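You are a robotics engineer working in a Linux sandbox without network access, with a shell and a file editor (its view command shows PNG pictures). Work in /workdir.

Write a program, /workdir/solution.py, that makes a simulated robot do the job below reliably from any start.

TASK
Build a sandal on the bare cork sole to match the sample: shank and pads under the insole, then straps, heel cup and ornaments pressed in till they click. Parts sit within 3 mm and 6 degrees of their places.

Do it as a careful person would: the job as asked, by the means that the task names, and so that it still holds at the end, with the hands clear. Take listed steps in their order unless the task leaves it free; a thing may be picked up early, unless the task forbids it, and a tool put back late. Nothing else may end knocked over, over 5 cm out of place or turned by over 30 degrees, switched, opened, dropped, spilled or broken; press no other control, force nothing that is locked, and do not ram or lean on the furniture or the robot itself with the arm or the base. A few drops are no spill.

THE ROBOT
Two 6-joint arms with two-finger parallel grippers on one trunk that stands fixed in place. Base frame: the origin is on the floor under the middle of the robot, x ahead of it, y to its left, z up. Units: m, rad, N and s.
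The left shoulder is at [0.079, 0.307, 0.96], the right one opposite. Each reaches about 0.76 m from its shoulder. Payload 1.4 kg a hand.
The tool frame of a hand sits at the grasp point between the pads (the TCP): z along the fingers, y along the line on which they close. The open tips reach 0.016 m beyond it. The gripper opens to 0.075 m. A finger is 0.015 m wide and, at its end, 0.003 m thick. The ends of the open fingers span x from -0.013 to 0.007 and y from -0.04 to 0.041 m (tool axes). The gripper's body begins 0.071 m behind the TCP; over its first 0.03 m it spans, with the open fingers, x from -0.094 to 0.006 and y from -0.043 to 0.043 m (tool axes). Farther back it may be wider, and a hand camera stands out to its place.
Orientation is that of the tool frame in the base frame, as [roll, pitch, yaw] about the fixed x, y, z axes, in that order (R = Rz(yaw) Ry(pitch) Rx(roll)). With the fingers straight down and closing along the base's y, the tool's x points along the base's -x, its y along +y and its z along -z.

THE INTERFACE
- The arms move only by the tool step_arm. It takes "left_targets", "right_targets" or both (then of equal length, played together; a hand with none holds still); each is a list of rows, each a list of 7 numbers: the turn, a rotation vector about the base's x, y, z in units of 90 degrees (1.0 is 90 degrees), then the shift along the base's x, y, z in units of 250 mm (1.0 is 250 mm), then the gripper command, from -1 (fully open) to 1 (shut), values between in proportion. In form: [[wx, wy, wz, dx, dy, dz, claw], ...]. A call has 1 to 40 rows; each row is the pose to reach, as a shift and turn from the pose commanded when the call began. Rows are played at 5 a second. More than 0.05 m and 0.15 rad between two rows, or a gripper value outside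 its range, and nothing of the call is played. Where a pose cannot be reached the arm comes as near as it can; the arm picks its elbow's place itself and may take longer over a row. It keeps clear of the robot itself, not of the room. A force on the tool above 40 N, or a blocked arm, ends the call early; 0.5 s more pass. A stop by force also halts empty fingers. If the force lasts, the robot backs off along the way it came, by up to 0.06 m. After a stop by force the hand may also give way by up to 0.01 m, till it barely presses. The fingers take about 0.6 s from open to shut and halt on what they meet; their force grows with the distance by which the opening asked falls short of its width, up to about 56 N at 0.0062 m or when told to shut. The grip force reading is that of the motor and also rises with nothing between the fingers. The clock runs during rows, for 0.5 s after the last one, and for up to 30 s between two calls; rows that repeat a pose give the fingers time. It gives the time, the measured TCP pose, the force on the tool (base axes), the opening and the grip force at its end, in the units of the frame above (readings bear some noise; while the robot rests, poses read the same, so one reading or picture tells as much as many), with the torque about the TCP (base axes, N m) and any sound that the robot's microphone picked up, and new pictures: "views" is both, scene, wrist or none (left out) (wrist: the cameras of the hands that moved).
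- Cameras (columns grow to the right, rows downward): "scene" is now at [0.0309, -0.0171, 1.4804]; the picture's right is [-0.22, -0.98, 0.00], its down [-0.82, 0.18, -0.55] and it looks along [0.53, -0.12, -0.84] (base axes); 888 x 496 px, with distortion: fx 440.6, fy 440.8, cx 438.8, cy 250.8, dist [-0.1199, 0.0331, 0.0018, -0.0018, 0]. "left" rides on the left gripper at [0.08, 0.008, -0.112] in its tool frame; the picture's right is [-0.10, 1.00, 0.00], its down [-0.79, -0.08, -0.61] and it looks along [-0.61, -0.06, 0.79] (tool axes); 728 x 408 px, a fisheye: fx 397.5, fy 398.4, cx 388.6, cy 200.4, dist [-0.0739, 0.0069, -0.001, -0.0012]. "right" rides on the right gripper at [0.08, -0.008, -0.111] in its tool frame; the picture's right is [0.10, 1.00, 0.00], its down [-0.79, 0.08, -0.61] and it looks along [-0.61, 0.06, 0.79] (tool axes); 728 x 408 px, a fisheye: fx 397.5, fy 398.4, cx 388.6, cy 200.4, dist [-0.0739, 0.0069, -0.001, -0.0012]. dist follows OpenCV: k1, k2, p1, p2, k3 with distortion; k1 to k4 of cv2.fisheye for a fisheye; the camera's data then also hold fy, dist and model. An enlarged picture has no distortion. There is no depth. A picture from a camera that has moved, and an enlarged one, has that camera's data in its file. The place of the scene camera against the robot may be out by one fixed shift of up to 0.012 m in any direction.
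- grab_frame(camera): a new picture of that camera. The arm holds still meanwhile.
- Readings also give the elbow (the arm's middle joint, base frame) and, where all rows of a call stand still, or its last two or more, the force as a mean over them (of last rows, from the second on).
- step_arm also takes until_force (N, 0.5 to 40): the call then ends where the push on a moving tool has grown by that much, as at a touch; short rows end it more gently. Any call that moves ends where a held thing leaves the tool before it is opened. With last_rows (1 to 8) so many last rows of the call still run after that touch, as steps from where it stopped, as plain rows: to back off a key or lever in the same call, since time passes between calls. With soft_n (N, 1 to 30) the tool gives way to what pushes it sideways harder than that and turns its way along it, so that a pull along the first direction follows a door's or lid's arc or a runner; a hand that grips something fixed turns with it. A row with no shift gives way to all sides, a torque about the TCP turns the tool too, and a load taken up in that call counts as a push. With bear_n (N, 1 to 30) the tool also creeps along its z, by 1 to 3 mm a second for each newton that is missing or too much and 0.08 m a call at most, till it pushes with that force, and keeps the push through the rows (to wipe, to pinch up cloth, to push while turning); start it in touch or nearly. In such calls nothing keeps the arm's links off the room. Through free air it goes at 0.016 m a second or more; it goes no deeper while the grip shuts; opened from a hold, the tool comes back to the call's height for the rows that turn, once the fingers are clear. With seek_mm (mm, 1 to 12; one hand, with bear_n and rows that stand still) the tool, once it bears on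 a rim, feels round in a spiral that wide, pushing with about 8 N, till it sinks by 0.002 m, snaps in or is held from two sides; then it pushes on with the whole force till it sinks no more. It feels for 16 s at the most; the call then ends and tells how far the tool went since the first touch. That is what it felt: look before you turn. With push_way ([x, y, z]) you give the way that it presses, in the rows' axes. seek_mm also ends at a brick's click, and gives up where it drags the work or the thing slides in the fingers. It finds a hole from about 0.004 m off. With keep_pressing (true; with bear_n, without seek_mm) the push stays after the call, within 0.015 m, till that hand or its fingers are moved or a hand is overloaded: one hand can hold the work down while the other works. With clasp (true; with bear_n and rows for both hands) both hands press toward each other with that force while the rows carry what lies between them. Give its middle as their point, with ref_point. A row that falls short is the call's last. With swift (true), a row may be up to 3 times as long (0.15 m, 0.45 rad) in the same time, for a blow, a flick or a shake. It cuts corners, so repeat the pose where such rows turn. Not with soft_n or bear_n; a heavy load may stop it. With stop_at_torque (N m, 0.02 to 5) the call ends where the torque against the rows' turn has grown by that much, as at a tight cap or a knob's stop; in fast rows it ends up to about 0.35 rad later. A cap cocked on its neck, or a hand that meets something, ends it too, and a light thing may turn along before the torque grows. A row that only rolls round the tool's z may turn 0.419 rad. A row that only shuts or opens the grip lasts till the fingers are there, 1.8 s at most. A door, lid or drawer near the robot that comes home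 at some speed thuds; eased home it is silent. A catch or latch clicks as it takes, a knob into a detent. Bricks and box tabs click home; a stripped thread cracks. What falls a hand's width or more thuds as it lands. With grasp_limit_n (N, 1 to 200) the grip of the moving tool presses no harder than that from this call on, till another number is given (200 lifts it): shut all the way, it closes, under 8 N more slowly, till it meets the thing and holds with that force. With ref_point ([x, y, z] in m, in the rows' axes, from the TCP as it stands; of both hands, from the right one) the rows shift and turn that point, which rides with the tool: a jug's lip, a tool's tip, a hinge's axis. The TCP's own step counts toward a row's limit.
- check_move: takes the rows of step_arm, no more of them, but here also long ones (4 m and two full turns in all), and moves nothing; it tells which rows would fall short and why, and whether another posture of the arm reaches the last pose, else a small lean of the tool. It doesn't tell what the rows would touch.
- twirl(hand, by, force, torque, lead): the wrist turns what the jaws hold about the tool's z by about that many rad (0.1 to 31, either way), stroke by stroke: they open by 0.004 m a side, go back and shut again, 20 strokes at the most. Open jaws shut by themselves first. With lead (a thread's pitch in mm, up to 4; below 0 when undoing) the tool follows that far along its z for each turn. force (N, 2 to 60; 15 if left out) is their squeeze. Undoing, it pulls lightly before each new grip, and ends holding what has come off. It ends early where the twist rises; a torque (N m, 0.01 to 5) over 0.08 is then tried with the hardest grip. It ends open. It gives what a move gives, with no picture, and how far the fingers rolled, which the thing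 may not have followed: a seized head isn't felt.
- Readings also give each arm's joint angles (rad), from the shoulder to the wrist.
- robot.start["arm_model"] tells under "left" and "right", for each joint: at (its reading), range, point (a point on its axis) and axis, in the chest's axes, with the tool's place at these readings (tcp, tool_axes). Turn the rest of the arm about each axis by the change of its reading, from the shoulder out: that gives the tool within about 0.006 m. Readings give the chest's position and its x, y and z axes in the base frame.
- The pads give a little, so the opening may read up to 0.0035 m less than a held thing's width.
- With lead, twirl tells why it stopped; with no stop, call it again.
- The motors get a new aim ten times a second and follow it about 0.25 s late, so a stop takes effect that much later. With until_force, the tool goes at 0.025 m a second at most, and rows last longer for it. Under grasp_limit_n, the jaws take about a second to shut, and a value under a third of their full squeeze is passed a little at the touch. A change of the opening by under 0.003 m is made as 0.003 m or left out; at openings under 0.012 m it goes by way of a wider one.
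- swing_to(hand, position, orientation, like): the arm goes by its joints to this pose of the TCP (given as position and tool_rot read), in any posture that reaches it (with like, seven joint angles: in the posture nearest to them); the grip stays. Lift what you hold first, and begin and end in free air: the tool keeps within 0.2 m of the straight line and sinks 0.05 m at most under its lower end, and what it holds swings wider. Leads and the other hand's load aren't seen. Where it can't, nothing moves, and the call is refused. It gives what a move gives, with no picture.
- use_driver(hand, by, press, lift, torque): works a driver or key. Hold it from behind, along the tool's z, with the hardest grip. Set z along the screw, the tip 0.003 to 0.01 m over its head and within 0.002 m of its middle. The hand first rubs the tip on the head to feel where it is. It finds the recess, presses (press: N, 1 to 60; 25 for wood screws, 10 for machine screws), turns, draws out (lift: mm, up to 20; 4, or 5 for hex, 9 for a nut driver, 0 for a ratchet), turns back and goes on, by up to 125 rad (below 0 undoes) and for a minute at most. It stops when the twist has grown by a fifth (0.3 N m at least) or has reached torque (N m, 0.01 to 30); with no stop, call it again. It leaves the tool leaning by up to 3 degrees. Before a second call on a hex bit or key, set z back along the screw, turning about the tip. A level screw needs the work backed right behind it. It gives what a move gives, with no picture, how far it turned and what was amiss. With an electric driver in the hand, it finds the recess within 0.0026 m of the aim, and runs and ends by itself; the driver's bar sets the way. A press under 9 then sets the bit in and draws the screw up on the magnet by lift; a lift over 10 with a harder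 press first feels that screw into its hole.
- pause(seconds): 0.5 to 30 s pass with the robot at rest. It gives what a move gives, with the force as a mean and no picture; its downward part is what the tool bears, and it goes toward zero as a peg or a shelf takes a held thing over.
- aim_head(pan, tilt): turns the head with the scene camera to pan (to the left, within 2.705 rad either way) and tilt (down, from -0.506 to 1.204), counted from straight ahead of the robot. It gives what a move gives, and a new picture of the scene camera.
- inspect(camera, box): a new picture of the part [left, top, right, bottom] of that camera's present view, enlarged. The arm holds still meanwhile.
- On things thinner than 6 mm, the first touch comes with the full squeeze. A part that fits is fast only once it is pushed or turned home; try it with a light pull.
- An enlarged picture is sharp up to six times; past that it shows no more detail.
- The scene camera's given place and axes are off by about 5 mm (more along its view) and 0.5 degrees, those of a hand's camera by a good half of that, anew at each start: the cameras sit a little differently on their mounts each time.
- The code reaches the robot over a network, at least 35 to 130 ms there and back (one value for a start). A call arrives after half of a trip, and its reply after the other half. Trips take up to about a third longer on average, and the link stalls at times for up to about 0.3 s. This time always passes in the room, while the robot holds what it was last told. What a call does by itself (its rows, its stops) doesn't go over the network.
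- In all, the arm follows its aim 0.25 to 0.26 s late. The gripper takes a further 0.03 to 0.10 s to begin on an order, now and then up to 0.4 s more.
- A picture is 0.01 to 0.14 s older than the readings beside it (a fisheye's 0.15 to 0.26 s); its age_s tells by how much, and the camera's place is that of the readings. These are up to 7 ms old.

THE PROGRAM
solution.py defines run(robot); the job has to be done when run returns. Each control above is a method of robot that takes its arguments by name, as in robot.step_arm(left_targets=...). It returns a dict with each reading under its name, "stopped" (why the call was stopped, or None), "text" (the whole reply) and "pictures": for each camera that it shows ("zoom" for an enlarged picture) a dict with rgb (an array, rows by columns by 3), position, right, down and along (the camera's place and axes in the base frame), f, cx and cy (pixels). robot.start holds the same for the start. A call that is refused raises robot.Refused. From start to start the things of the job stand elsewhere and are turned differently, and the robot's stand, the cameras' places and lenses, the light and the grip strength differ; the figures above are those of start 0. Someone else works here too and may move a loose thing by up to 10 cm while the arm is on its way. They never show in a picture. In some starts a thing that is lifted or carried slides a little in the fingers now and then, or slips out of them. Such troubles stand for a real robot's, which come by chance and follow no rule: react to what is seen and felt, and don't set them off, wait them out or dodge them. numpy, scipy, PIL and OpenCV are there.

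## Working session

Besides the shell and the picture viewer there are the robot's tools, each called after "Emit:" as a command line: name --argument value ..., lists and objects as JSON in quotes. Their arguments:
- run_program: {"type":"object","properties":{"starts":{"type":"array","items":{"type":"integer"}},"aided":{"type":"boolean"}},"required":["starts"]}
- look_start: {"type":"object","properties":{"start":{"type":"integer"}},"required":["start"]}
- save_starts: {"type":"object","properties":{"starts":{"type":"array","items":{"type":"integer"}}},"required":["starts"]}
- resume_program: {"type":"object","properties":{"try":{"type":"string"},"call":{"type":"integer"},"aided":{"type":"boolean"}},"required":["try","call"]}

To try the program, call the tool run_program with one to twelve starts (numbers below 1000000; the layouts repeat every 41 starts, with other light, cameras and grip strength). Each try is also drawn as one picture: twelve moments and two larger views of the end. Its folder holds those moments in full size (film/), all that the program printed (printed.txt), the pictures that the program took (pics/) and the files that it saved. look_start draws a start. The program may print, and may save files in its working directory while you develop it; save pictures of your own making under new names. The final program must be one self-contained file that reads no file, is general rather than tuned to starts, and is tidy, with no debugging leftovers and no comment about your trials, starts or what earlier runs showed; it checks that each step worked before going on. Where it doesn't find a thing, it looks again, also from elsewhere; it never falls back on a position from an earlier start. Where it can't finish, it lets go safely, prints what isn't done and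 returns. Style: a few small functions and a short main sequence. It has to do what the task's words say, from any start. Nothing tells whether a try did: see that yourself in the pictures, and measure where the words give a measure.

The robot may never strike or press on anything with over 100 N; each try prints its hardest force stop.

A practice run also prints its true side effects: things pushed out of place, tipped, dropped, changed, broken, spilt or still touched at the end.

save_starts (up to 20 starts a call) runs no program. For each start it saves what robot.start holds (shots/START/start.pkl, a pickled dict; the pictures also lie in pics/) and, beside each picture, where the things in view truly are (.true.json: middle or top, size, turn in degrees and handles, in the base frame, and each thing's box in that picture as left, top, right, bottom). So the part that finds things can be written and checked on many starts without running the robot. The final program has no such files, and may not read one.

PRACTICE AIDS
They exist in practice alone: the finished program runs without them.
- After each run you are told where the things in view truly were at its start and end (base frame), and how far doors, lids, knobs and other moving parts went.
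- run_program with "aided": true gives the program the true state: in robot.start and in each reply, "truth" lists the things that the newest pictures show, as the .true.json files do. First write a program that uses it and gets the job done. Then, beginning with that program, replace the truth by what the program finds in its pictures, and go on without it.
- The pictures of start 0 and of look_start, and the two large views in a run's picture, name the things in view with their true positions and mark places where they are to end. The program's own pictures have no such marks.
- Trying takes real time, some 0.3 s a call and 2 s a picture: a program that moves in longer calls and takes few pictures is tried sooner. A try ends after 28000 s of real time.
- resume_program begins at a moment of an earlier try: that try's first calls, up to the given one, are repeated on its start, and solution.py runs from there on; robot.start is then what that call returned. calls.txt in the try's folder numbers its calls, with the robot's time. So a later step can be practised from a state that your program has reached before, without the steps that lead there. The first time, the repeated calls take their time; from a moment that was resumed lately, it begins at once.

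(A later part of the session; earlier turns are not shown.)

View /workdir/v/m.png

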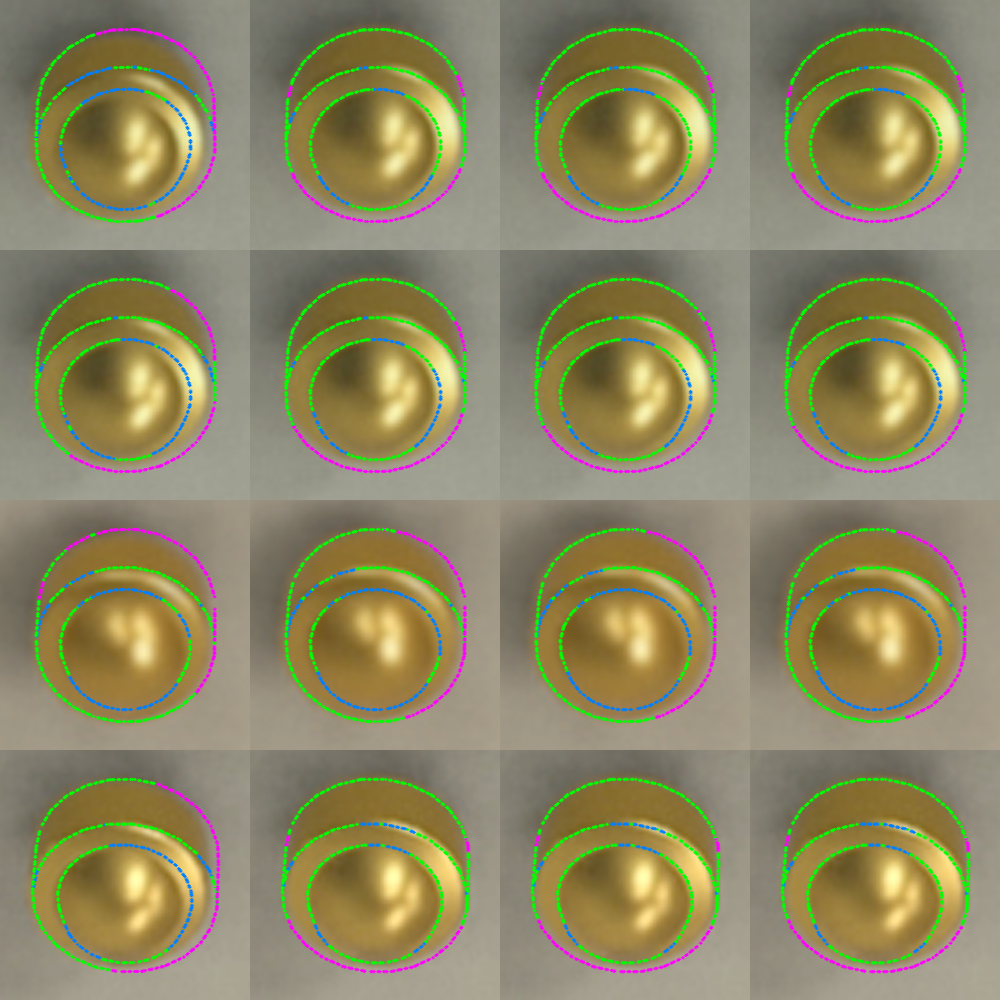

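```bash
cd /workdir; ls; wc -l src/*.py; cat src/10_geom.py src/20_models.py
```

```text
__pycache__
bak
build.py
dev
ed.py
full.sh
lg.py
mont.py
pics
runs
shots
sol.py
solution.py
src
src_046
start0
sum.sh
t.sh
tr.sh
v
   219 src/10_geom.py
   198 src/20_models.py
   188 src/30_vision.py
   230 src/40_find.py
   199 src/50_arm.py
   354 src/60_plan.py
   274 src/70_bench.py
   132 src/80_work.py
   235 src/85_fit.py
    79 src/90_main.py
  2108 total
import contextlib
import copy
import functools
import itertools

import cv2
import numpy as np
from scipy import ndimage, sparse
from scipy.interpolate import CubicSpline
from scipy.optimize import least_squares
from scipy.spatial.transform import Rotation

MM = 0.001
UP = np.array([0.0, 0.0, 1.0])


# ---------------------------------------------------------------- geometry

def turn(axis, angle):
    """Rotation matrices about axis 0, 1 or 2."""
    angle = np.asarray(angle, float)
    i, j = (axis + 1) % 3, (axis + 2) % 3
    R = np.zeros(angle.shape + (3, 3))
    R[..., axis, axis] = 1
    R[..., i, i] = R[..., j, j] = np.cos(angle)
    R[..., j, i] = np.sin(angle)
    R[..., i, j] = -np.sin(angle)
    return R


def pose(R=np.eye(3), p=(0, 0, 0)):
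    R, p = np.asarray(R, float), np.asarray(p, float)
    T = np.zeros(np.broadcast_shapes(R.shape[:-2], p.shape[:-1]) + (4, 4))
    T[..., :3, :3], T[..., :3, 3], T[..., 3, 3] = R, p, 1
    return T


def shift(*p):
    return pose(p=np.ravel(p))


def backed(tool, by):
    return tool @ shift(0, 0, -by)


def raised(T, by):
    return shift(0, 0, by) @ T


def inv(T):
    Rt = T[..., :3, :3].swapaxes(-1, -2)
    return pose(Rt, -(Rt @ T[..., :3, 3:])[..., 0])


def apply(T, points):
    return points @ T[..., :3, :3].swapaxes(-1, -2) + T[..., None, :3, 3]


def unit(v):
    return v / (np.linalg.norm(v, axis=-1, keepdims=True) + 1e-12)


def few(points):
    return points[::max(1, len(points) // 150)]


def rotvec(R):
    return Rotation.from_matrix(R[..., :3, :3]).as_rotvec()


def gap(A, B):
    """Shift and turn (6 numbers, in the parent's axes) that take pose B to pose A."""
    return np.r_[A[:3, 3] - B[:3, 3], rotvec(A[:3, :3] @ B[:3, :3].T)]


def nudged(T, d):
    return pose(Rotation.from_rotvec(d[3:]).as_matrix() @ T[:3, :3], T[:3, 3] + d[:3])


# ---------------------------------------------------------------- solids

(TABLE, LEATHER, CORK, PIT, BLACK, BEIGE, WOOD, GOLD, SILVER, STEEL, BLUE, GREEN, FINGER, SHADE, CARD, THREAD,
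 MIRROR) = range(17)
TONES = np.array([
    (0, 0, 0), (-0.26, 0.52, 0.21), (-0.12, 0.29, 0.21), (-0.2, 0.29, 0.2), (-0.47, 0.1, 0.02), (0.04, 0.08, 0.08),
    (-0.15, 0.24, 0.2), (-0.16, 0.28, 0.65), (-0.02, -0.05, -0.1), (-0.08, -0.07, -0.14), (-0.11, -0.84, -0.5),
    (-0.14, -0.58, 0.54), (-0.36, -0.04, -0.13), (-0.41, 0.52, 0.29), (0.11, -0.035, -0.07), (0.05, 0.03, 0),
    (-0.03, 0, 0)], np.float32)


def area_vector(loop):
    return np.cross(loop, np.roll(loop, -1, axis=0)).sum(0) / 2


def loft(rings, material, caps=True):
    """Faces of the solid that runs through these rings of points (mm)."""
    rings = np.asarray(rings, float)
    sides = np.stack([rings[:-1], np.roll(rings[:-1], -1, 1), np.roll(rings[1:], -1, 1), rings[1:]], 2)
    loops = list(sides.reshape(-1, 4, 3)) + [rings[0][::-1], rings[-1]]
    way = 1 if sum(area_vector(loop) @ loop.mean(0) for loop in loops) > 0 else -1
    return [(material, [loop[::way]]) for loop in (loops if caps else loops[:-2])]


def level(outline, z):
    return np.c_[outline, np.full(len(outline), z)]


def prism(outline, low, high, material, caps=True):
    return loft([level(outline, low), level(outline, high)], material, caps)


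def pit(outline, low, high, material):
    """Walls of a hollow."""
    return [(material, [loop[::-1]]) for _, (loop,) in prism(outline, low, high, material, caps=False)]


def flat(outline, z, material, holes=()):
    loop = level(outline, z)
    return [(material, [loop[::1 if area_vector(loop)[2] > 0 else -1]] + [level(h, z) for h in holes])]


def oblong(w, h, x=0, y=0, r=0, steps=4):
    corners = np.array([[1, 1], [-1, 1], [-1, -1], [1, -1]]) * [w / 2 - r, h / 2 - r] + [x, y]
    if not r:
        return corners
    a = (np.arange(4)[:, None] + np.linspace(0, 1, steps + 1)) * np.pi / 2
    return (corners[:, None] + r * np.stack([np.cos(a), np.sin(a)], -1)).reshape(-1, 2)


def circle(r, x=0, y=0, n=24):
    a = np.arange(n) * 2 * np.pi / n
    return np.c_[x + r * np.cos(a), y + r * np.sin(a)]


def lathe(profile, material, n=24, x=0):
    return loft([level(circle(r, x, 0, n), z) for r, z in profile], material)


def curve(points, count):
    """A smooth line through the points."""
    run = np.r_[0, np.cumsum(np.linalg.norm(np.diff(points, axis=0), axis=1))]
    return CubicSpline(run, points)(np.interp(np.linspace(0, len(run) - 1, count), np.arange(len(run)), run))


def moved(faces, T):
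    return [(m, [loop @ T[:3, :3].T + T[:3, 3] / MM for loop in loops]) for m, loops in faces]


def loop_normals(loop):
    return unit(np.roll(loop, -1, 0) - np.roll(loop, 1, 0))[:, ::-1] * [1, -1]


def normals_of(line):
    d = unit(np.gradient(line[:, :2], axis=0))
    return np.c_[d[:, 1], -d[:, 0]]


class Solid:
    """Flat faces with their colours, and the edges where they meet."""

    def __init__(self, faces):
        self.faces = faces
        self.material = np.array([m for m, _ in faces])
        self.normal = unit(np.array([area_vector(loops[0]) for _, loops in faces]))
        self.anchor = np.array([loops[0].mean(0) for _, loops in faces]) * MM
        loops = [(f, loop) for f, (_, ls) in enumerate(faces) for loop in ls]
        ends = np.concatenate([np.stack([loop, np.roll(loop, -1, 0)], 1) for _, loop in loops])
        owner = np.concatenate([np.full(len(loop), f) for f, loop in loops])
        ids = np.unique(ends.reshape(-1, 3).round(4) + 0.0, axis=0, return_inverse=True)[1].reshape(-1, 2)
        _, self.first, edge = np.unique(np.sort(ids, 1), axis=0, return_index=True, return_inverse=True)
        self.ends = ends[self.first] * MM
        self.sides = np.stack([owner[self.first]] * 2, 1)
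        self.sides[edge.ravel(), 1] = owner
        self.rims = sparse.csr_matrix((np.ones(len(owner), np.float32), (owner, edge.ravel())))
        a, b = self.sides.T
        self.sharp = (a == b) | (self.material[a] != self.material[b]) | ((self.normal[a] * self.normal[b]).sum(1) < 0.8)
        self.points = np.unique(self.ends.reshape(-1, 3), axis=0)
        self.low, self.high = self.points.min(0), self.points.max(0)
        self.middle = (self.low + self.high) / 2
        self.radius = np.linalg.norm(self.points - self.middle, axis=1).max()

    def skin(self):
        """Points on the surface, about a millimetre apart, and their materials."""
        points, materials = [], []
        for (material, loops), n in zip(self.faces, self.normal):
            u = unit(loops[0][1] - loops[0][0])
            axes = np.stack([u, np.cross(n, u)])
            plane = [(loop - loops[0][0]) @ axes.T for loop in loops]
            low, size = plane[0].min(0), np.ptp(plane[0], axis=0) + 1e-6
            cells = np.ceil(size).astype(int)
            mask = cv2.fillPoly(np.zeros(cells[::-1] + 1, np.uint8),
                                [np.rint((p - low) / size * cells).astype(np.int32) for p in plane], 1)
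            points.append((np.argwhere(mask)[:, ::-1] * size / cells + low) @ axes + loops[0][0])
            materials.append(np.full(len(points[-1]), material))
        points = np.concatenate(points)
        keep = np.unique(np.rint(points / 0.9).astype(int) @ [1, 1000, 1000000], return_index=True)[1]
        return points[keep] * MM, np.concatenate(materials)[keep]

    def hit(self, T, rays):
        """Depth and face met by each ray (x, y at depth 1) of a camera in whose frame this lies at T."""
        depth, face = np.full(len(rays), np.inf), np.full(len(rays), -1)
        ends = apply(T, self.ends)
        if ends[..., 2].max() < 0.02:
            return depth, face
        ends = (ends[..., :2] / np.maximum(ends[..., 2:], 0.005)).astype(np.float32)
        near = np.flatnonzero(((rays >= ends.min((0, 1))) & (rays <= ends.max((0, 1)))).all(1))
        (x0, y0), (x1, y1) = ends.transpose(1, 2, 0)[..., None]
        x, y = rays[near].T.astype(np.float32)
        crossed = ((y0 > y) != (y1 > y)) & (((x1 - x0) * (y - y0) > (y1 - y0) * (x - x0)) == (y1 > y0))
        normal = self.normal @ T[:3, :3].T
        offset = (normal * apply(T, self.anchor)).sum(1)
        front = np.flatnonzero(offset < 0)
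        f, r = np.nonzero((self.rims[front] @ crossed.astype(np.float32)).astype(np.int8) & 1)
        f, r = front[f], near[r]
        z = np.abs(offset[f] / ((normal[f, :2] * rays[r]).sum(1) + normal[f, 2] + 1e-12))
        order = np.argsort(-z)
        depth[r[order]], face[r[order]] = z[order], f[order]
        return depth, face


# ---------------------------------------------------------------- the things, measured in mm

TOP, FLOOR, TAB, STUD_PIN, BUCKLE_PIN = 34.0, 31.1, 9.5, 5.6, 3.9
OUTLINE = curve(np.array([
    (-0.7, -127.8), (-17.9, -122.3), (-26.6, -115.2), (-33.3, -104.1), (-37.2, -87.1), (-39.5, -59.7),
    (-41.7, -30.8), (-45.9, -1.4), (-48.9, 26.0), (-48.6, 48.6), (-44.4, 71.7), (-37.4, 91.2), (-27.2, 107.4),
    (-15.2, 119.1), (-3.3, 125.3), (8.7, 127.0), (18.4, 125.1), (28.0, 118.5), (37.1, 106.7), (44.6, 89.0),
    (48.3, 68.9), (49.0, 44.9), (45.8, 20.4), (40.3, -9.2), (37.3, -34.7), (37.0, -63.7), (35.6, -88.6),
    (31.9, -104.3), (25.2, -115.3), (16.5, -122.4), (-0.7, -127.8)]), 91)[:-1]
SLOTS = {"heel cup": (-0.78, -82.0, 32.23, 10), "instep strap": (-2.0, -22.5, 34.94, 20),
         "wide strap": (-1.6, 29.7, 41.95, 28), "toe strap": (2.39, 73.8, 39.95, 12)}
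POCKETS = {"shank": (oblong(14, 90), -1.62, -17.57, 6), "heel pad": (circle(17.85, n=32), -0.61, -90.86, 9),
           "forefoot pad": (oblong(52, 30, r=12), 0.38, 53.74, 9)}
PADS = {"heel pad": BLUE, "forefoot pad": GREEN}
ARCHES = {
    "toe strap": [(40.0, 9.5), (38.9, 16.3), (35.6, 22.1), (29.9, 27.0), (21.6, 30.7), (11.6, 33.1), (0, 34.0)],
    "wide strap": [(42.0, 9.5), (40.8, 23.1), (37.6, 33.5), (32.2, 41.7), (24.2, 47.5), (13.7, 50.6), (0, 51.8)],
    "instep strap": [(35.0, 9.5), (34.3, 29.3), (32.0, 46.4), (28.1, 59.8), (25.6, 64.7), (22.5, 68.6),
                     (18.7, 71.2), (14.2, 72.9), (0, 74.0)]}
STITCHES = {"toe strap": (24, 4.44), "wide strap": (31, 4.37), "instep strap": (37, 4.22)}
CUP_MIDDLE = 24
CUP_WALL = [(32.7, 46.9, 27.7), (31.9, 37.1, 37.0), (30.5, 27.8, 43.7), (28.0, 19.4, 48.6), (23.3, 11.6, 52.6),
            (16.2, 5.1, 55.4), (7.4, 1.3, 56.9), (0, -0.1, 57.3)]


def mirrored(half):
    half = np.array(half, float)
    other = half[-2::-1].copy()
    other[:, 0] *= -1
    return np.r_[half, other]


def inset(by, from_slots):
    """The sole's outline drawn in by so much, with a notch where a slot comes near."""
    line = OUTLINE + by * loop_normals(OUTLINE)
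    for x, y, half, width in SLOTS.values():
        ends = y + np.array([-1, 1]) * (width / 2 + 3 + from_slots)
        for side, end in itertools.product((-1, 1), ends):
            after = np.roll(line, -1, 0)
            i = np.flatnonzero(((line[:, 1] > end) != (after[:, 1] > end)) & (line[:, 0] * side > 0))[0]
            cuts = [line[i] + (after[i] - line[i]) * (end + d - line[i, 1]) / (after[i, 1] - line[i, 1])
                    for d in (0.01 * side, -0.01 * side)]
            if abs(cuts[0][0] - x) > half - 2 - from_slots:
                line = np.insert(line, i + 1, cuts, axis=0)
        beside = (line[:, 1] > ends[0]) & (line[:, 1] < ends[1])
        line[beside, 0] = x + np.clip(line[beside, 0] - x, 2 + from_slots - half, half - 2 - from_slots)
    return line


def sole_faces():
    slots = [oblong(10.8, 3.8, -0.75, -122.4)]
    slots += [oblong(3.8, width + 0.8, x + side * half, y) for x, y, half, width in SLOTS.values() for side in (-1, 1)]
    pockets = [(shape * (1 + 1.15 / np.ptp(shape, axis=0)) + [x, y], FLOOR - depth)
               for shape, x, y, depth in POCKETS.values()]
    recess = inset(8.6, 0)
    faces = prism(OUTLINE, 0, 5.1, BLACK, False) + prism(OUTLINE, 5.1, 31, CORK, False)
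    faces += prism(OUTLINE, 31, TOP, LEATHER, False) + flat(OUTLINE, TOP, LEATHER, [recess] + slots)
    faces += pit(recess, FLOOR, TOP, SHADE) + flat(recess, FLOOR, CORK, [shape for shape, _ in pockets])
    for slot in slots:
        faces += pit(slot, 24, TOP, SHADE) + flat(slot, 24, SHADE)
    for shape, low in pockets:
        faces += pit(shape, low, FLOOR, PIT) + flat(shape, low, PIT)
    return faces


def pad_faces(name, scale=1.0):
    shape, depth = scale * POCKETS[name][0], POCKETS[name][3]
    profile = ((0.9, 0), (0, 0.9), (0, depth - 0.9), (0.9, depth))
    return loft([level(shape - by * loop_normals(shape), z) for by, z in profile], PADS[name])


def tab_faces(width, x, y=0.0, angle=0.0):
    rings = [level(oblong(1.2, width - 2.8), 0), level(oblong(3, width), 2), level(oblong(3, width), TAB - 0.001)]
    return moved(loft(rings, LEATHER), pose(turn(2, angle), [x * MM, y * MM, 0]))


def arch_of(name):
    line = curve(mirrored(ARCHES[name]), 2 * len(mirrored(ARCHES[name])) - 1)
    normals = normals_of(line)
    normals[[0, -1]] = (1, 0), (-1, 0)
    return line, normals


def strap_faces(name):
    width, (line, normals) = SLOTS[name][3], arch_of(name)
    rings = [[(x + i * nx * 1.48, j * (width / 2 + 2.95), z + i * nz * 1.48) for i, j in oblong(2, 2)]
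             for (x, z), (nx, nz) in zip(line, normals)]
    return loft(rings, LEATHER) + tab_faces(width, line[0, 0]) + tab_faces(width, -line[0, 0])


def stitch_faces(name):
    (count, pitch), line = STITCHES[name], curve(mirrored(ARCHES[name]), 400)
    line += 1.55 * normals_of(line)
    run = np.r_[0, np.cumsum(np.linalg.norm(np.diff(line, axis=0), axis=1))]
    along, across = oblong(2.5, 0.9).T
    at = run[-1] / 2 + pitch * (np.arange(count)[:, None] - (count - 1) / 2) + along
    return [(THREAD, [np.c_[x, side * (SLOTS[name][3] / 2 + 0.8) - across, z]])
            for x, z in zip(*(np.interp(at, run, v) for v in line.T)) for side in (-1, 1)]


def cup_faces():
    wall = curve(mirrored(CUP_WALL), 29)
    rings = [[(*(point[:2] + i * normal * 1.37), z) for i, z in ((1, TAB), (-1, TAB), (-1, point[2]), (1, point[2]))]
             for point, normal in zip(wall, normals_of(wall))]
    return loft(rings, LEATHER) + tab_faces(10, 32.23, 40.5) + tab_faces(10, -32.23, 40.5) + tab_faces(10, 0, 0, np.pi / 2)


def stud_faces(radius, dome, pin, material, wall):
    cap = [(dome * np.cos(a), 10.66 + 4 * np.sin(a)) for a in np.radians([0, 25, 50, 72])]
    body = lathe([(radius, STUD_PIN), (radius, 10.65)] + cap, material)
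    return ([(wall, loops) for _, loops in body[:24]] + body[24:]
            + lathe([(pin - 1.05, 0), (pin, 1.7), (pin, STUD_PIN - 0.001)], wall, 12))


def buckle_faces():
    half = mirrored([(25.4, 0), (24.5, 5.4), (21.6, 8.55), (16.0, 11.0), (9.6, 12.0), (0, 10.85)])
    line, section = curve(np.r_[half, -half[1:]], 41)[:-1], mirrored([(2.26, 0), (2.43, 0.75), (2.1, 2.2), (1.2, 3.2), (0, 3.5)])

    def swept(profile):
        plan = line[:, None] + profile[:, :1] * loop_normals(line)[:, None]
        rings = np.dstack([plan, 3.8 + profile[:, 1] - 4.1 * (plan[..., 0] / 25) ** 2])
        return loft(np.r_[rings, rings[:1]], GOLD, False)

    underside = [face for face in swept(np.array([(2.26, -0.05), (-4.3, -0.05)])) if area_vector(face[1][0])[2] < 0]
    faces = swept(section) + underside + prism(oblong(21.65, 10.8), BUCKLE_PIN, 6.3, GOLD)
    faces += prism(oblong(6.9, 18), BUCKLE_PIN + 0.1, 6.55, GOLD)
    faces += sum((flat(oblong(20, 2.4, 0, y, 1.1, 2), 6.6, STEEL) for y in (-3.73, 0, 3.73)), [])
    return faces + sum((lathe([(0.1, 0), (1.35, 1.3), (0.85, 1.35), (0.85, BUCKLE_PIN - 0.01)], STEEL, 8, x) for x in (-7, 7)), [])


def stand_faces():
    posts = prism(circle(6, 0, 7, 12), 6.01, 18, WOOD) + prism(circle(5, 0, 45, 12), 6.01, 18, WOOD)
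    return prism(oblong(50, 150), 0, 6, WOOD) + prism(oblong(18, 64, 0, -38), 6.01, 18, WOOD) + posts


def sign_faces():
    card = np.array([(-19.5, -45, 2), (-1.1, -45, 48), (-1.1, 45, 48), (-19.5, 45, 2)])
    return loft([[(-20, y, 0), (20, y, 0), (0, y, 50)] for y in (-48, 48)], WOOD) + [(CARD, [card])]


def seat(x, y, z):
    return shift(x * MM, y * MM, z * MM)


def on_strap(name, pin):
    return SEATS[name] @ seat(0, 0, ARCHES[name][-1][1] + 1.5 - pin)


SEATS = {name: seat(x, y, FLOOR - depth) for name, (_, x, y, depth) in POCKETS.items()}
SEATS["insole"] = seat(0, 0, FLOOR)
SEATS.update({name: seat(*SLOTS[name][:2], TOP - TAB) for name in ARCHES})
SEATS["heel cup"] = seat(-0.77, -122.4, TOP - TAB)
CARRIERS = {"small stud": "toe strap", "buckle": "wide strap", "large stud": "instep strap"}
INLAYS, UPPERS = (*POCKETS, "insole"), (*ARCHES, "heel cup")
PINS = {"small stud": STUD_PIN, "buckle": BUCKLE_PIN, "large stud": STUD_PIN}
SEATS.update({name: on_strap(strap, PINS[name]) for name, strap in CARRIERS.items()})

FACES = {"shank": prism(POCKETS["shank"][0], 0, 6, STEEL), **{name: pad_faces(name) for name in PADS}}
FACES.update({name: strap_faces(name) for name in ARCHES})
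FACES.update({
    "sole": sole_faces(), "insole": prism(inset(9.6, 1), 0, 4, BEIGE), "heel cup": cup_faces(),
    "small stud": stud_faces(7, 5.1, 2.1, GOLD, GOLD), "large stud": stud_faces(11, 8, 3, SILVER, MIRROR), "buckle": buckle_faces(),
    "stand": stand_faces(), "block": prism(oblong(50, 30), 0, 12, WOOD), "rest": prism(oblong(30, 220), 0, 14, WOOD),
    "sign": sign_faces()})


@functools.lru_cache(maxsize=20)
def sandal(parts):
    """The sole with these parts in their places."""
    shown = [name for name in parts if name not in POCKETS or "insole" not in parts]
    return Solid(FACES["sole"] + [face for name in shown for face in moved(FACES[name], SEATS[name])])


FACES["sample"] = [(m, [loop[::-1] * [-1, 1, 1] for loop in loops]) for m, loops in sandal(tuple(SEATS)).faces]
SOLIDS = {name: Solid(faces) for name, faces in FACES.items()}
CLOSE_UP = {**SOLIDS, **{name: Solid(FACES[name] + stitch_faces(name)) for name in ARCHES},
            **{name: Solid(pad_faces(name, 0.982)) for name in PADS}}

FINGER_RINGS = [(16, 4.2, -3.8, 0.1, 1.8), (15.5, 6, -5.4, 0.1, 2.7), (2, 6, -17.7, 0.1, 5.2), (-11.4, 6.1, -29.9, 0.9, 7.6),
                (-24.3, 6.2, -41, 1.6, 12.9), (-47.6, 6.3, -63, 3, 22.6), (-62, 6.4, -90, 3.6, 25)]


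def tips(opening):
    """Corners of the pads' ends in the tool frame; they reach a little beyond what shows of the fingers."""
    return np.array([(x, y * (opening / 2 + 3), 17.2) for x in (-7.7, 7.7) for y in (-1, 1)]) * MM


@functools.lru_cache(maxsize=40)
def fingers(opening):
    """Both fingers and the gripper's body in the tool frame, at this opening in mm."""
    faces = prism(oblong(100, 86, -44), -90, -63, FINGER)
    for side in (-1, 1):
        faces += loft([[(x, side * (opening / 2 + y), z)
                        for x, y in ((front, inner), (front, outer), (back, min(outer, inner + 3)), (back, inner))]
                       for z, front, back, inner, outer in FINGER_RINGS], FINGER)
    return Solid(faces)
```

```bash
cd /workdir; cat src/30_vision.py src/40_find.py
```

```text
# ---------------------------------------------------------------- seeing

def tone(rgb):
    """Brightness, redness and yellowness, such that light and colour cast only add to them."""
    r, g, b = np.moveaxis(np.log(np.asarray(rgb, np.float32) + 6), -1, 0)
    return np.stack([0.35 * (r + g + b) / 3, 1.3 * (r - g), 0.9 * (g - b)], -1).astype(np.float32)


def sample(image, pixels):
    x, y = np.moveaxis(pixels.astype(np.float32), -1, 0)
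    return cv2.remap(image, x, y, cv2.INTER_LINEAR, borderMode=cv2.BORDER_REPLICATE)


def raw_pixels(lens, points):
    """Where points in a camera's frame show in its distorted picture."""
    r = np.linalg.norm(points[:, :2], axis=1, keepdims=True) + 1e-9
    out = np.arctan2(r, points[:, 2:]) if lens["model"] == "fisheye" else r / points[:, 2:]
    return lens["f"] * out * (1 + lens["dist"][0] * out ** 2 + lens["dist"][1] * out ** 4) * points[:, :2] / r + [lens["cx"], lens["cy"]]


class Picture:
    """A picture without distortion and its camera's pose in some frame."""

    def __init__(self, shot, T=None):
        self.T = pose(np.c_[shot["right"], shot["down"], shot["along"]], shot["position"]) if T is None else T
        self.f, self.centre = shot["f"], np.array([shot["cx"], shot["cy"]]) - 0.5
        self.rgb = np.asarray(shot["rgb"])
        self.size = np.array(self.rgb.shape[1::-1])
        self.blurs = {}

    def placed(self, T):
        other = copy.copy(self)
        other.T, other.blurs = T, {}
        return other

    def scale(self, point):
        """Pixels to a metre at this point."""
        return self.f / ((point - self.T[:3, 3]) @ self.T[:3, 2])

    def tones(self, blur):
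        if blur not in self.blurs:
            self.blurs[blur] = tone(cv2.GaussianBlur(self.rgb.astype(np.float32), (0, 0), blur))
        return self.blurs[blur]

    def pixels(self, points):
        local = (points - self.T[:3, 3]) @ self.T[:3, :3]
        return local[..., :2] / np.maximum(local[..., 2:], 1e-3) * self.f + self.centre

    def shows(self, points, margin=0):
        pixels = self.pixels(points)
        return ((pixels > margin) & (pixels < self.size - margin)).all(-1)

    def read(self, pixels, blur):
        return sample(self.tones(blur), pixels)


class Outline:
    """Points on the visible edges of a solid, with the change of tone to be expected across each."""

    def __init__(self, picture, solid, T, others=(), count=400):
        view = inv(picture.T)
        local = view @ T
        front = ((inv(local)[:3, 3] - solid.anchor) * solid.normal).sum(1) > 0
        a, b = front[solid.sides.T]
        edges = np.flatnonzero((a != b) | (a & solid.sharp))
        ends = picture.pixels(apply(T, solid.ends[edges]))
        along = ends[:, 1] - ends[:, 0]
        shown = ((ends.max(1) > 0) & (ends.min(1) < picture.size)).all(1)
        run = np.r_[0, np.cumsum(np.minimum(np.linalg.norm(along, axis=1), 1000) * shown + 1e-9)]
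        at = (np.arange(count) + (0.5 + 0.618 * np.arange(count)) % 1) / count * run[-1]
        k = np.maximum(np.searchsorted(run, at) - 1, 0)
        edge, part = edges[k], (at - run[k]) / (run[k + 1] - run[k])
        points = solid.ends[edge, 0] + part[:, None] * (solid.ends[edge, 1] - solid.ends[edge, 0])
        depth, pixels = apply(local, points)[:, 2], picture.pixels(apply(T, points))
        normal = unit(along[k])[:, ::-1] * [1, -1]
        rays = (np.r_[pixels - 0.05 * normal, pixels + 0.05 * normal] - picture.centre) / picture.f
        z, face = solid.hit(local, rays)
        own = face >= 0
        material = np.where(own, solid.material[face], TABLE)
        for other, place in others:
            z2, face2 = other.hit(view @ place, rays)
            nearer = z2 < z
            z[nearer], material[nearer], own[nearer] = z2[nearer], other.material[face2[nearer]], False
        z, own, material, face = (v.reshape(2, -1) for v in (z, own, material, face))
        on = own & ((np.abs(z - depth) < 0.6 * MM) | (face[..., None] == solid.sides[edge]).any(-1))
        smooth = on.all(0) & (material[0] == material[1]) & (solid.normal[face].prod(0).sum(1) > 0.8)
        keep = on.any(0) & (on | (z > depth - 0.6 * MM)).all(0) & ~smooth & picture.shows(apply(T, points), 3) & (depth > 0.02)
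        self.edge, self.part, self.points, self.normal = edge[keep], part[keep], points[keep], normal[keep]
        self.pixels, self.material, self.on = pixels[keep], material[:, keep], on[:, keep]
        self.change = TONES[self.material[1]] - TONES[self.material[0]]
        self.plain = np.linalg.norm(self.change, axis=1) < 0.05
        self.change[self.plain] = [0.1, 0, 0]
        self.spacing = run[-1] / count

    def strength(self, step):
        """How well steps of tone, one set for each point, agree with those expected: 0 to 1."""
        shape = (-1,) + (1,) * (step.ndim - 2)
        size = np.linalg.norm(self.change, axis=1).reshape(shape)
        seen = np.einsum("n...k,nk->n...", step, unit(self.change).astype(np.float32))
        seen = np.where(self.plain.reshape(shape), np.abs(step[..., 0]), seen)
        return np.maximum(seen, 0) / (np.abs(seen) + 0.25 * size + 0.03)

    def measure(self, picture, reach):
        """Offset of the best edge within reach (pixels) along each point's normal, and its strength."""
        blur = 0.8 if reach < 10 else 1.5
        stride = max(0.5, reach / 16)
        s = np.arange(-reach, reach + 0.01, stride)
        line = self.pixels[:, None] + s[:, None] * self.normal[:, None]
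        n, t = self.normal[:, None], self.normal[:, None, ::-1] * [1, -1]
        step = sum(picture.read(line + 1.3 * blur * n + k * t, blur) - picture.read(line - 1.3 * blur * n + k * t, blur)
                   for k in (-1.5, 0, 1.5)) / 3
        power = self.strength(step)
        peak = (power[:, 1:-1] >= power[:, :-2]) & (power[:, 1:-1] > power[:, 2:])
        best = np.argmax(peak * power[:, 1:-1] * (1 - 0.35 * (s[1:-1] / reach) ** 2), axis=1)
        rows = np.arange(len(best))
        a, b, c = (power[rows, best + i] for i in range(3))
        offset = s[best + 1] + stride * np.clip(0.5 * (a - c) / np.minimum(a - 2 * b + c, -1e-6), -1, 1)
        return offset, b * peak[rows, best]


def slopes(picture, outline, T):
    """Pixels by which each outline point moves along its normal for a nudge of the pose T."""
    world = apply(T, outline.points)
    local = (world - picture.T[:3, 3]) @ picture.T[:3, :3]
    n = outline.normal
    g = np.c_[n, -(n * local[:, :2]).sum(1) / local[:, 2]] * (picture.f / local[:, 2:]) @ picture.T[:3, :3].T
    return np.c_[g, np.cross(world - T[:3, 3], g)]


def slide(picture, outline, reach):
    """The shift in the picture, up to reach pixels, at which the outline fits best, and how well."""
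    stride = max(1.5, reach / 20)
    s = np.arange(-reach, reach + 0.01, stride)
    grid = np.stack(np.meshgrid(s, s), -1).reshape(-1, 2)
    blur = round(0.7 * stride * 2) / 2
    at, n = outline.pixels[:, None] + grid, 1.5 * blur * outline.normal[:, None]
    power = outline.strength(picture.read(at + n, blur) - picture.read(at - n, blur))
    weight = np.where(outline.plain, 0.3, 1.0)
    score = weight @ power / weight.sum() * (1 - 0.1 * (grid ** 2).sum(1) / reach ** 2)
    return grid[score.argmax()], score.max()


def swung(picture, solid, T, reach, others=()):
    """The pose T, swung about the camera by up to reach metres to where the solid's outline fits best."""
    outline = Outline(picture, solid, T, others, 250)
    if len(outline.points) < 15:
        return T
    eye, middle = picture.T[:3, 3], apply(T, outline.points).mean(0)
    step = picture.T[:3, :2] @ slide(picture, outline, reach * picture.scale(middle))[0] / picture.scale(middle)
    R = Rotation.align_vectors([middle + step - eye], [middle - eye])[0].as_matrix()
    return pose(R, eye - R @ eye) @ T


def belief(T, pivot, spread):
    """Information on the pose T, from spreads of its shift and turn along and about the axes of a pivot."""
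    back, arm = pivot[:3, :3].T, pivot[:3, 3] - T[:3, 3]
    A = np.block([[back, back @ np.cross(np.eye(3), arm).T], [0 * back, back]]) / np.array(spread)[:, None]
    return A.T @ A


class Fit:
    """The pose of a solid that best explains the edges in some pictures, given a guess and its spread."""

    def __init__(self, views, solid, guess, spread, reaches=(16, 8, 4, 3), start=None, count=500):
        self.T = guess if start is None else start
        prior = np.diag(1 / np.square(spread)) if np.ndim(spread) == 1 else spread
        self.quality, self.info, self.seen = 0.0, prior, 0
        for reach in reaches:
            outlines = [(p, Outline(p, solid, self.T, others, count)) for p, others in views]
            outlines = [(p, o) for p, o in outlines if len(o.points)]
            if sum(len(o.points) for _, o in outlines) < 15:
                self.quality = 0.0
                return
            J = np.concatenate([slopes(p, o, self.T) for p, o in outlines])
            offset, power = np.concatenate([o.measure(p, reach) for p, o in outlines], axis=1)
            plain = np.concatenate([o.plain for _, o in outlines])
            density = np.concatenate([np.full(len(o.points), min(1, o.spacing / 12)) for _, o in outlines])
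            trust = np.clip(power / 0.6, 0, 1) ** 2 * np.where(plain, 0.3, 1) * density
            d, pull = np.zeros(6), gap(guess, self.T)
            for scale in reach * np.geomspace(0.6, 0.2, 6):
                w = trust / (1 + ((offset - J @ d) / scale) ** 2) ** 2 / (0.7 * scale) ** 2
                self.info = J.T @ (w[:, None] * J) + prior
                d = np.linalg.solve(self.info, J.T @ (w * offset) + prior @ pull)
            self.T = nudged(self.T, d)
            good = (np.abs(offset - J @ d) < reach / 2) & (power > 0.3)
            self.quality, self.seen = np.average(good, weights=np.where(plain, 0.1, 1)), len(good)


# ---------------------------------------------------------------- finding things on the table

TABLE_Z, TABLE_SIZE = 0.74, np.array([0.42, 1.2])
TILTS = {**dict.fromkeys(PADS, (0, 90)), **dict.fromkeys(ARCHES, (90, 0, 180)), "heel cup": (90, 0, -148),
         "small stud": (0, 43, 90, 140, 180), "large stud": (0, 32, 90, 180), "buckle": (0, 180)}
SUPPORTS = {"shank": ("block", 0.012), "insole": ("rest", 0.014), "buckle": ("stand", 0.018)}
STUDS = ("small stud", "large stud")
ROUND = ("heel pad", *STUDS)
SEARCH_ORDER = (("sole",), ("sample",), ("insole", "buckle", "shank", *PADS), ("stand",), ("sign",),
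                ("heel cup", *ARCHES), ("large stud", "small stud"))
REVERSIBLE = ("shank", "forefoot pad", "buckle", *ARCHES)
PROPS = [np.eye(3), *turn(0, [-0.45, 0.45]), *turn(1, [-0.45, 0.45])]


def lying(name, tilt, x=0.0, y=0.0, yaw=0.0, level=0.0, prop=PROPS[0]):
    """Pose of a thing that rests, tilted by so many degrees and perhaps propped up, with its middle over (x, y)."""
    solid, R = SOLIDS[name], prop @ turn(0, np.radians(tilt))
    base = np.r_[(R @ solid.middle)[:2], (solid.points @ R[2]).min()]
    return pose(turn(2, yaw), [x, y, TABLE_Z + level]) @ pose(R, -base)


def middle_of(name, T):
    return apply(T, SOLIDS[name].middle[None])[..., 0, :]


def top_of(name, T):
    """The middle of a part's upper face."""
    points = SOLIDS[name].skin[0]
    return (T @ shift(0, 0, points[np.hypot(*points.T[:2]) < 0.003, 2].max()))[:3, 3]


def lowest(name, T):
    """Height of a thing's lowest point over the table."""
    return apply(T, SOLIDS[name].points)[:, 2].min() - TABLE_Z


def tilt_of(T):
    return np.degrees(np.arccos(np.clip(T[2, 2], -1, 1)))


def settled(name, T):
    """The resting pose that is nearest to T."""
    x, y, _ = middle_of(name, T)
    tilt = -tilt_of(T) if name == "heel cup" and T[2, 1] < 0 else tilt_of(T)
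    tilt = min(TILTS.get(name, (0,)), key=lambda t: abs(t - tilt))
    yaw = np.arctan2(T[0, 2], -T[1, 2]) if 0 < tilt < 180 else np.arctan2(T[1, 0], T[0, 0])
    return lying(name, tilt, x, y, yaw, min(levels_of(name), key=lambda level: abs(level - lowest(name, T))))


def afloat(name, T):
    """The pose T, raised if it seems to be sunk into the table."""
    return raised(T, max(0, -lowest(name, T)))


def perched(name, T):
    """Whether a part lies on or against another thing."""
    rest = settled(name, T)
    heights = np.sort(apply(np.array([afloat(name, T), rest]), SOLIDS[name].points)[..., 2])
    return name in SEATS and (np.abs(heights[0] - heights[1]).max() > 0.007 or abs(tilt_of(T) - tilt_of(rest)) > 12)


def unseated(name, T, seat_pose):
    """The farthest that a point of the part lies from its place; a round part may be turned."""
    off = gap(T, seat_pose) * [1, 1, 1, 1, 1, name not in ROUND]
    return np.linalg.norm(off[:3] + np.cross(off[3:], SOLIDS[name].points @ T[:3, :3].T), axis=1).max()


def twins_of(name):
    """Turns that leave a part looking the same."""
    count = 24 if name in ROUND else 2 if name in REVERSIBLE else 1
    return pose(turn(2, np.arange(count) * 2 * np.pi / count))


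def levels_of(name):
    return (SUPPORTS[name][1], 0.0) if name in SUPPORTS else (0.0,)


def yaws_of(name, tilt, step):
    if name == "sign" or name in ROUND and tilt % 180 == 0:
        return np.zeros(1)
    return np.arange(0, np.pi if name in REVERSIBLE and tilt % 180 == 0 else 2 * np.pi, np.radians(step))


def top_view(shots, size=0.0006):
    """One picture, looking straight down, from several that were taken from the same place."""
    first = Picture(shots[0])
    eye, R = first.T[:3, 3], np.array([[0, -1, 0], [-1, 0, 0], [0, 0, -1.0]])
    f, centre = (eye[2] - TABLE_Z) / size, (np.array([0.9, 0.92]) - eye[1::-1]) / size
    rgb = np.zeros((int(0.82 / size), int(1.7 / size), 3), np.uint8)
    back = np.linalg.inv([[f, 0, centre[0] - 0.5], [0, f, centre[1] - 0.5], [0, 0, 1]])
    for p in map(Picture, shots):
        warp = np.array([[p.f, 0, p.centre[0]], [0, p.f, p.centre[1]], [0, 0, 1]]) @ p.T[:3, :3].T @ R @ back
        cv2.warpPerspective(p.rgb, warp, rgb.shape[1::-1], rgb, cv2.INTER_LINEAR | cv2.WARP_INVERSE_MAP,
                            cv2.BORDER_TRANSPARENT)
    return Picture({"rgb": rgb, "f": f, "cx": centre[0], "cy": centre[1]}, pose(R, eye))


def ground(picture, pixels, height=TABLE_Z):
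    """Where the rays of these pixels come down to that height."""
    rays = np.concatenate([(pixels - picture.centre) / picture.f, np.ones(pixels.shape[:-1] + (1,))], -1)
    rays = rays @ picture.T[:3, :3].T
    return picture.T[:3, 3] + rays * (height - picture.T[2, 3]) / np.minimum(rays[..., 2:], -1e-3)


def find_table(view):
    """Near right and far left corner of the table's top."""
    step = 0.004
    grid = np.stack(np.meshgrid(np.arange(0.1, 0.92, step), np.arange(-0.9, 1.0, step), [TABLE_Z], indexing="ij"), -1)[:, :, 0]
    tones = view.read(view.pixels(grid), 1.5)
    central = (np.abs(grid[..., 0] - 0.48) < 0.1) & (np.abs(grid[..., 1]) < 0.4)
    off = np.linalg.norm((tones - np.median(tones[central], axis=0)) * [0.2, 1, 1], axis=-1)
    deep, wide = np.rint(TABLE_SIZE / step).astype(int)
    weights = np.repeat([-4, 0, 1, 4], [8, 3, deep - 8, 8])[:, None] * np.ones(wide)
    sums = cv2.matchTemplate(np.exp(-(off / 0.06) ** 2).astype(np.float32), weights.astype(np.float32), cv2.TM_CCORR)
    row, column = np.unravel_index(sums.argmax(), sums.shape)
    light = np.median(tones[:, column:column + wide, 0], axis=1)
    near_far = np.clip(row + 11 + deep + np.arange(-4, 12), 0, len(light) - 1)
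    shadow = near_far[(light - ndimage.median_filter(light, 7))[near_far].argmin()]
    corner = np.array([grid[shadow, 0, 0] - step - TABLE_SIZE[0], grid[0, column, 1]])
    return np.array([corner, corner + TABLE_SIZE])


class Finder:
    """Finds resting things in one picture by their colours, and checks them by their edges."""

    def __init__(self, picture, table, known=()):
        self.picture, self.others, self.close = picture, [], bool(known)
        self.shrink = max(1, round(0.0012 * picture.f / (picture.T[2, 3] - TABLE_Z)))
        tones = picture.tones(0.8)[::self.shrink, ::self.shrink]
        spots = ground(picture, np.indices(tones.shape[1::-1]).T * self.shrink)[..., :2]
        self.on_table = ((spots > table[0]) & (spots < table[1])).all(-1)
        self.open = ((spots > table[0]) & (spots < table[1] + [0.07, 0.02])).all(-1)
        self.shown, self.level = np.full(self.open.shape, TABLE, np.uint8), np.zeros(self.open.shape)
        for solid, T in known:
            self.explain(solid, T)
        self.tones, self.unlike = tones - np.median(tones[self.on_table & self.open], axis=0), {}
        if self.close:
            near = {m: ndimage.binary_dilation(self.shown == m, iterations=3) for m in np.unique(self.shown)}
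            expected = np.any([where & ((self.match(m) > 0.55) | (m == FINGER)) for m, where in near.items()], 0)
            self.open |= ndimage.binary_dilation(self.shown != TABLE, iterations=2) & ~expected

    def match(self, material):
        """How much each pixel is like this material: 1 if alike, 0 if no more so than the table."""
        if material not in self.unlike:
            weights = np.array([0.6 if material in (BLACK, CARD) else 0.25, 1, 1], np.float32)
            apart = np.linalg.norm(TONES[material] * weights) if material not in (TABLE, MIRROR) else np.float32(1e-6)
            self.unlike[material] = np.linalg.norm((self.tones - TONES[material]) * weights, axis=-1) / apart
        return np.clip(1.3 * (1 - self.unlike[material]), 0, 1)

    def pattern(self, solid, T, cells=26):
        """Pixels of a grid over the solid and the material that each shows, and pixels all round it."""
        pixels = self.picture.pixels(apply(T, solid.points))
        pitch = np.ptp(pixels, axis=0).prod() ** 0.5 / cells
        grid = np.stack(np.meshgrid(*map(np.arange, pixels.min(0) - 3 * pitch, pixels.max(0) + 3 * pitch, [pitch] * 2)), -1)
        rays = (grid.reshape(-1, 2) - self.picture.centre) / self.picture.f
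        face = solid.hit(inv(self.picture.T) @ T, rays)[1].reshape(grid.shape[:2])
        ring = ndimage.binary_dilation(face >= 0, iterations=3) & ~ndimage.binary_dilation(face >= 0)
        return grid[face >= 0] / self.shrink, solid.material[face[face >= 0]], grid[ring] / self.shrink

    def poses_at(self, name, peak):
        """Poses in which a thing may lie at this place in the picture."""
        level = self.level[tuple(slice(max(0, i - 6), i + 7) for i in peak)].max() * self.close
        tilts = TILTS.get(name, (0,))[:None if self.close else 1 + (name in UPPERS)]
        floors = [level] if level else levels_of(name)[:1 + self.close]
        props = PROPS if level and name in SEATS and name not in STUDS else PROPS[:1]
        for tilt, floor, prop in itertools.product(tilts, floors, props):
            x, y, _ = ground(self.picture, peak[::-1] * self.shrink, middle_of(name, lying(name, tilt, level=floor, prop=prop))[2])
            yield from (lying(name, tilt, x, y, yaw, floor, prop) for yaw in yaws_of(name, tilt, 12))

    def guesses(self, name, solid):
        """Likely poses of a thing, by colour alone, each with its score."""
        centre = ground(self.picture, np.argwhere(self.on_table).mean(0)[::-1] * self.shrink)
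        shares = np.bincount(self.pattern(solid, lying(name, 0, *centre[:2]))[1])
        radius = solid.radius * self.picture.f / (self.picture.T[2, 3] - TABLE_Z) / self.shrink
        maps = {m: cv2.GaussianBlur(self.match(m) * self.open, (0, 0), radius / 25) for m in np.unique(solid.material)}
        own = np.max([maps[m] for m in np.flatnonzero(shares > 0.15 * shares.sum())], axis=0)
        heat = cv2.GaussianBlur(own * self.on_table, (0, 0), radius / 2.5)
        peaks = np.argwhere((heat == ndimage.maximum_filter(heat, int(radius) + 1)) & (heat > 0.03))
        steps = np.linspace(-0.6, 0.6, 17) * radius
        shifts = np.stack(np.meshgrid(steps, steps), -1).reshape(-1, 1, 2)
        for peak in sorted(peaks, key=lambda p: -heat[tuple(p)])[:3 if self.close else 5]:
            for T in self.poses_at(name, peak):
                inside, materials, ring = self.pattern(solid, T)
                score = sum(sample(maps[m], inside[materials == m] + shifts).sum(1) for m in np.unique(materials))
                score = (score - 0.7 * sample(own, ring + shifts).sum(1)) / len(inside)
                middle = middle_of(name, T)
                spot = ground(self.picture, (peak[::-1] + shifts[score.argmax(), 0]) * self.shrink, middle[2])
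                yield score.max(), shift(spot - middle) @ T

    def check(self, name, solid, guess):
        height, lean = (0.01, 0.2) if perched(name, guess) else (0.002, 0.01)
        prior = belief(guess, shift(middle_of(name, guess)), [0.01, 0.01, height, lean, lean, 0.2])
        return Fit([(self.picture, self.others)], solid, guess, prior, (12, 8, 5, 3), count=250)

    def find(self, name, solid):
        """A score from 0 to 1 and the best pose for a thing."""
        guesses = sorted(self.guesses(name, solid), key=lambda guess: -guess[0])[:12 if self.close else 5]
        fits = [(min(1, score / 0.5), self.check(name, solid, T)) for score, T in guesses]
        return max(((share * fit.quality * (fit.seen > 60), fit.T) for share, fit in fits), key=lambda f: f[0], default=(0, None))

    def search(self, solids, last):
        """Poses of those things that the picture shows: first those that are where they were, then the large and plain."""
        fits = {name: self.check(name, solid, last[name]) for name, solid in solids.items() if name in last}
        poses = {name: fit.T for name, fit in fits.items() if fit.quality > 0.65}
        for name, T in poses.items():
            self.explain(solids[name], T)
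        for group in SEARCH_ORDER:
            found = {name: self.find(name, solids[name]) for name in group if name in solids and name not in poses}
            while found and max(score for score, _ in found.values()) > (0.58 if self.close else 0.4):
                name = max(found, key=lambda n: found[n][0])
                poses[name] = found.pop(name)[1]
                self.explain(solids[name], poses[name])
                for other, (_, T) in found.items():
                    if T is not None and np.linalg.norm(middle_of(other, T) - middle_of(name, poses[name])) < 0.05:
                        found[other] = self.find(other, solids[other])
            for name in set(found) & set(last) - set(SEATS):
                self.explain(solids[name], last[name])
        return poses

    def explain(self, solid, T):
        """Leaves the pixels of a thing that was found out of further searches, and notes what they should show."""
        self.others.append((solid, T))
        points, materials = apply(T, solid.skin[0]), solid.skin[1]
        order = np.argsort(-points @ self.picture.T[:3, 2])
        order = order[self.picture.shows(points[order], self.shrink)]
        where = tuple(np.rint(self.picture.pixels(points[order]) / self.shrink).astype(int).T[::-1])
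        self.shown[where], self.level[where] = materials[order], (points[order, 2] - TABLE_Z) * (materials[order] != FINGER)
        self.open &= cv2.dilate(self.shown, np.ones((4, 4), np.uint8)) == TABLE
```

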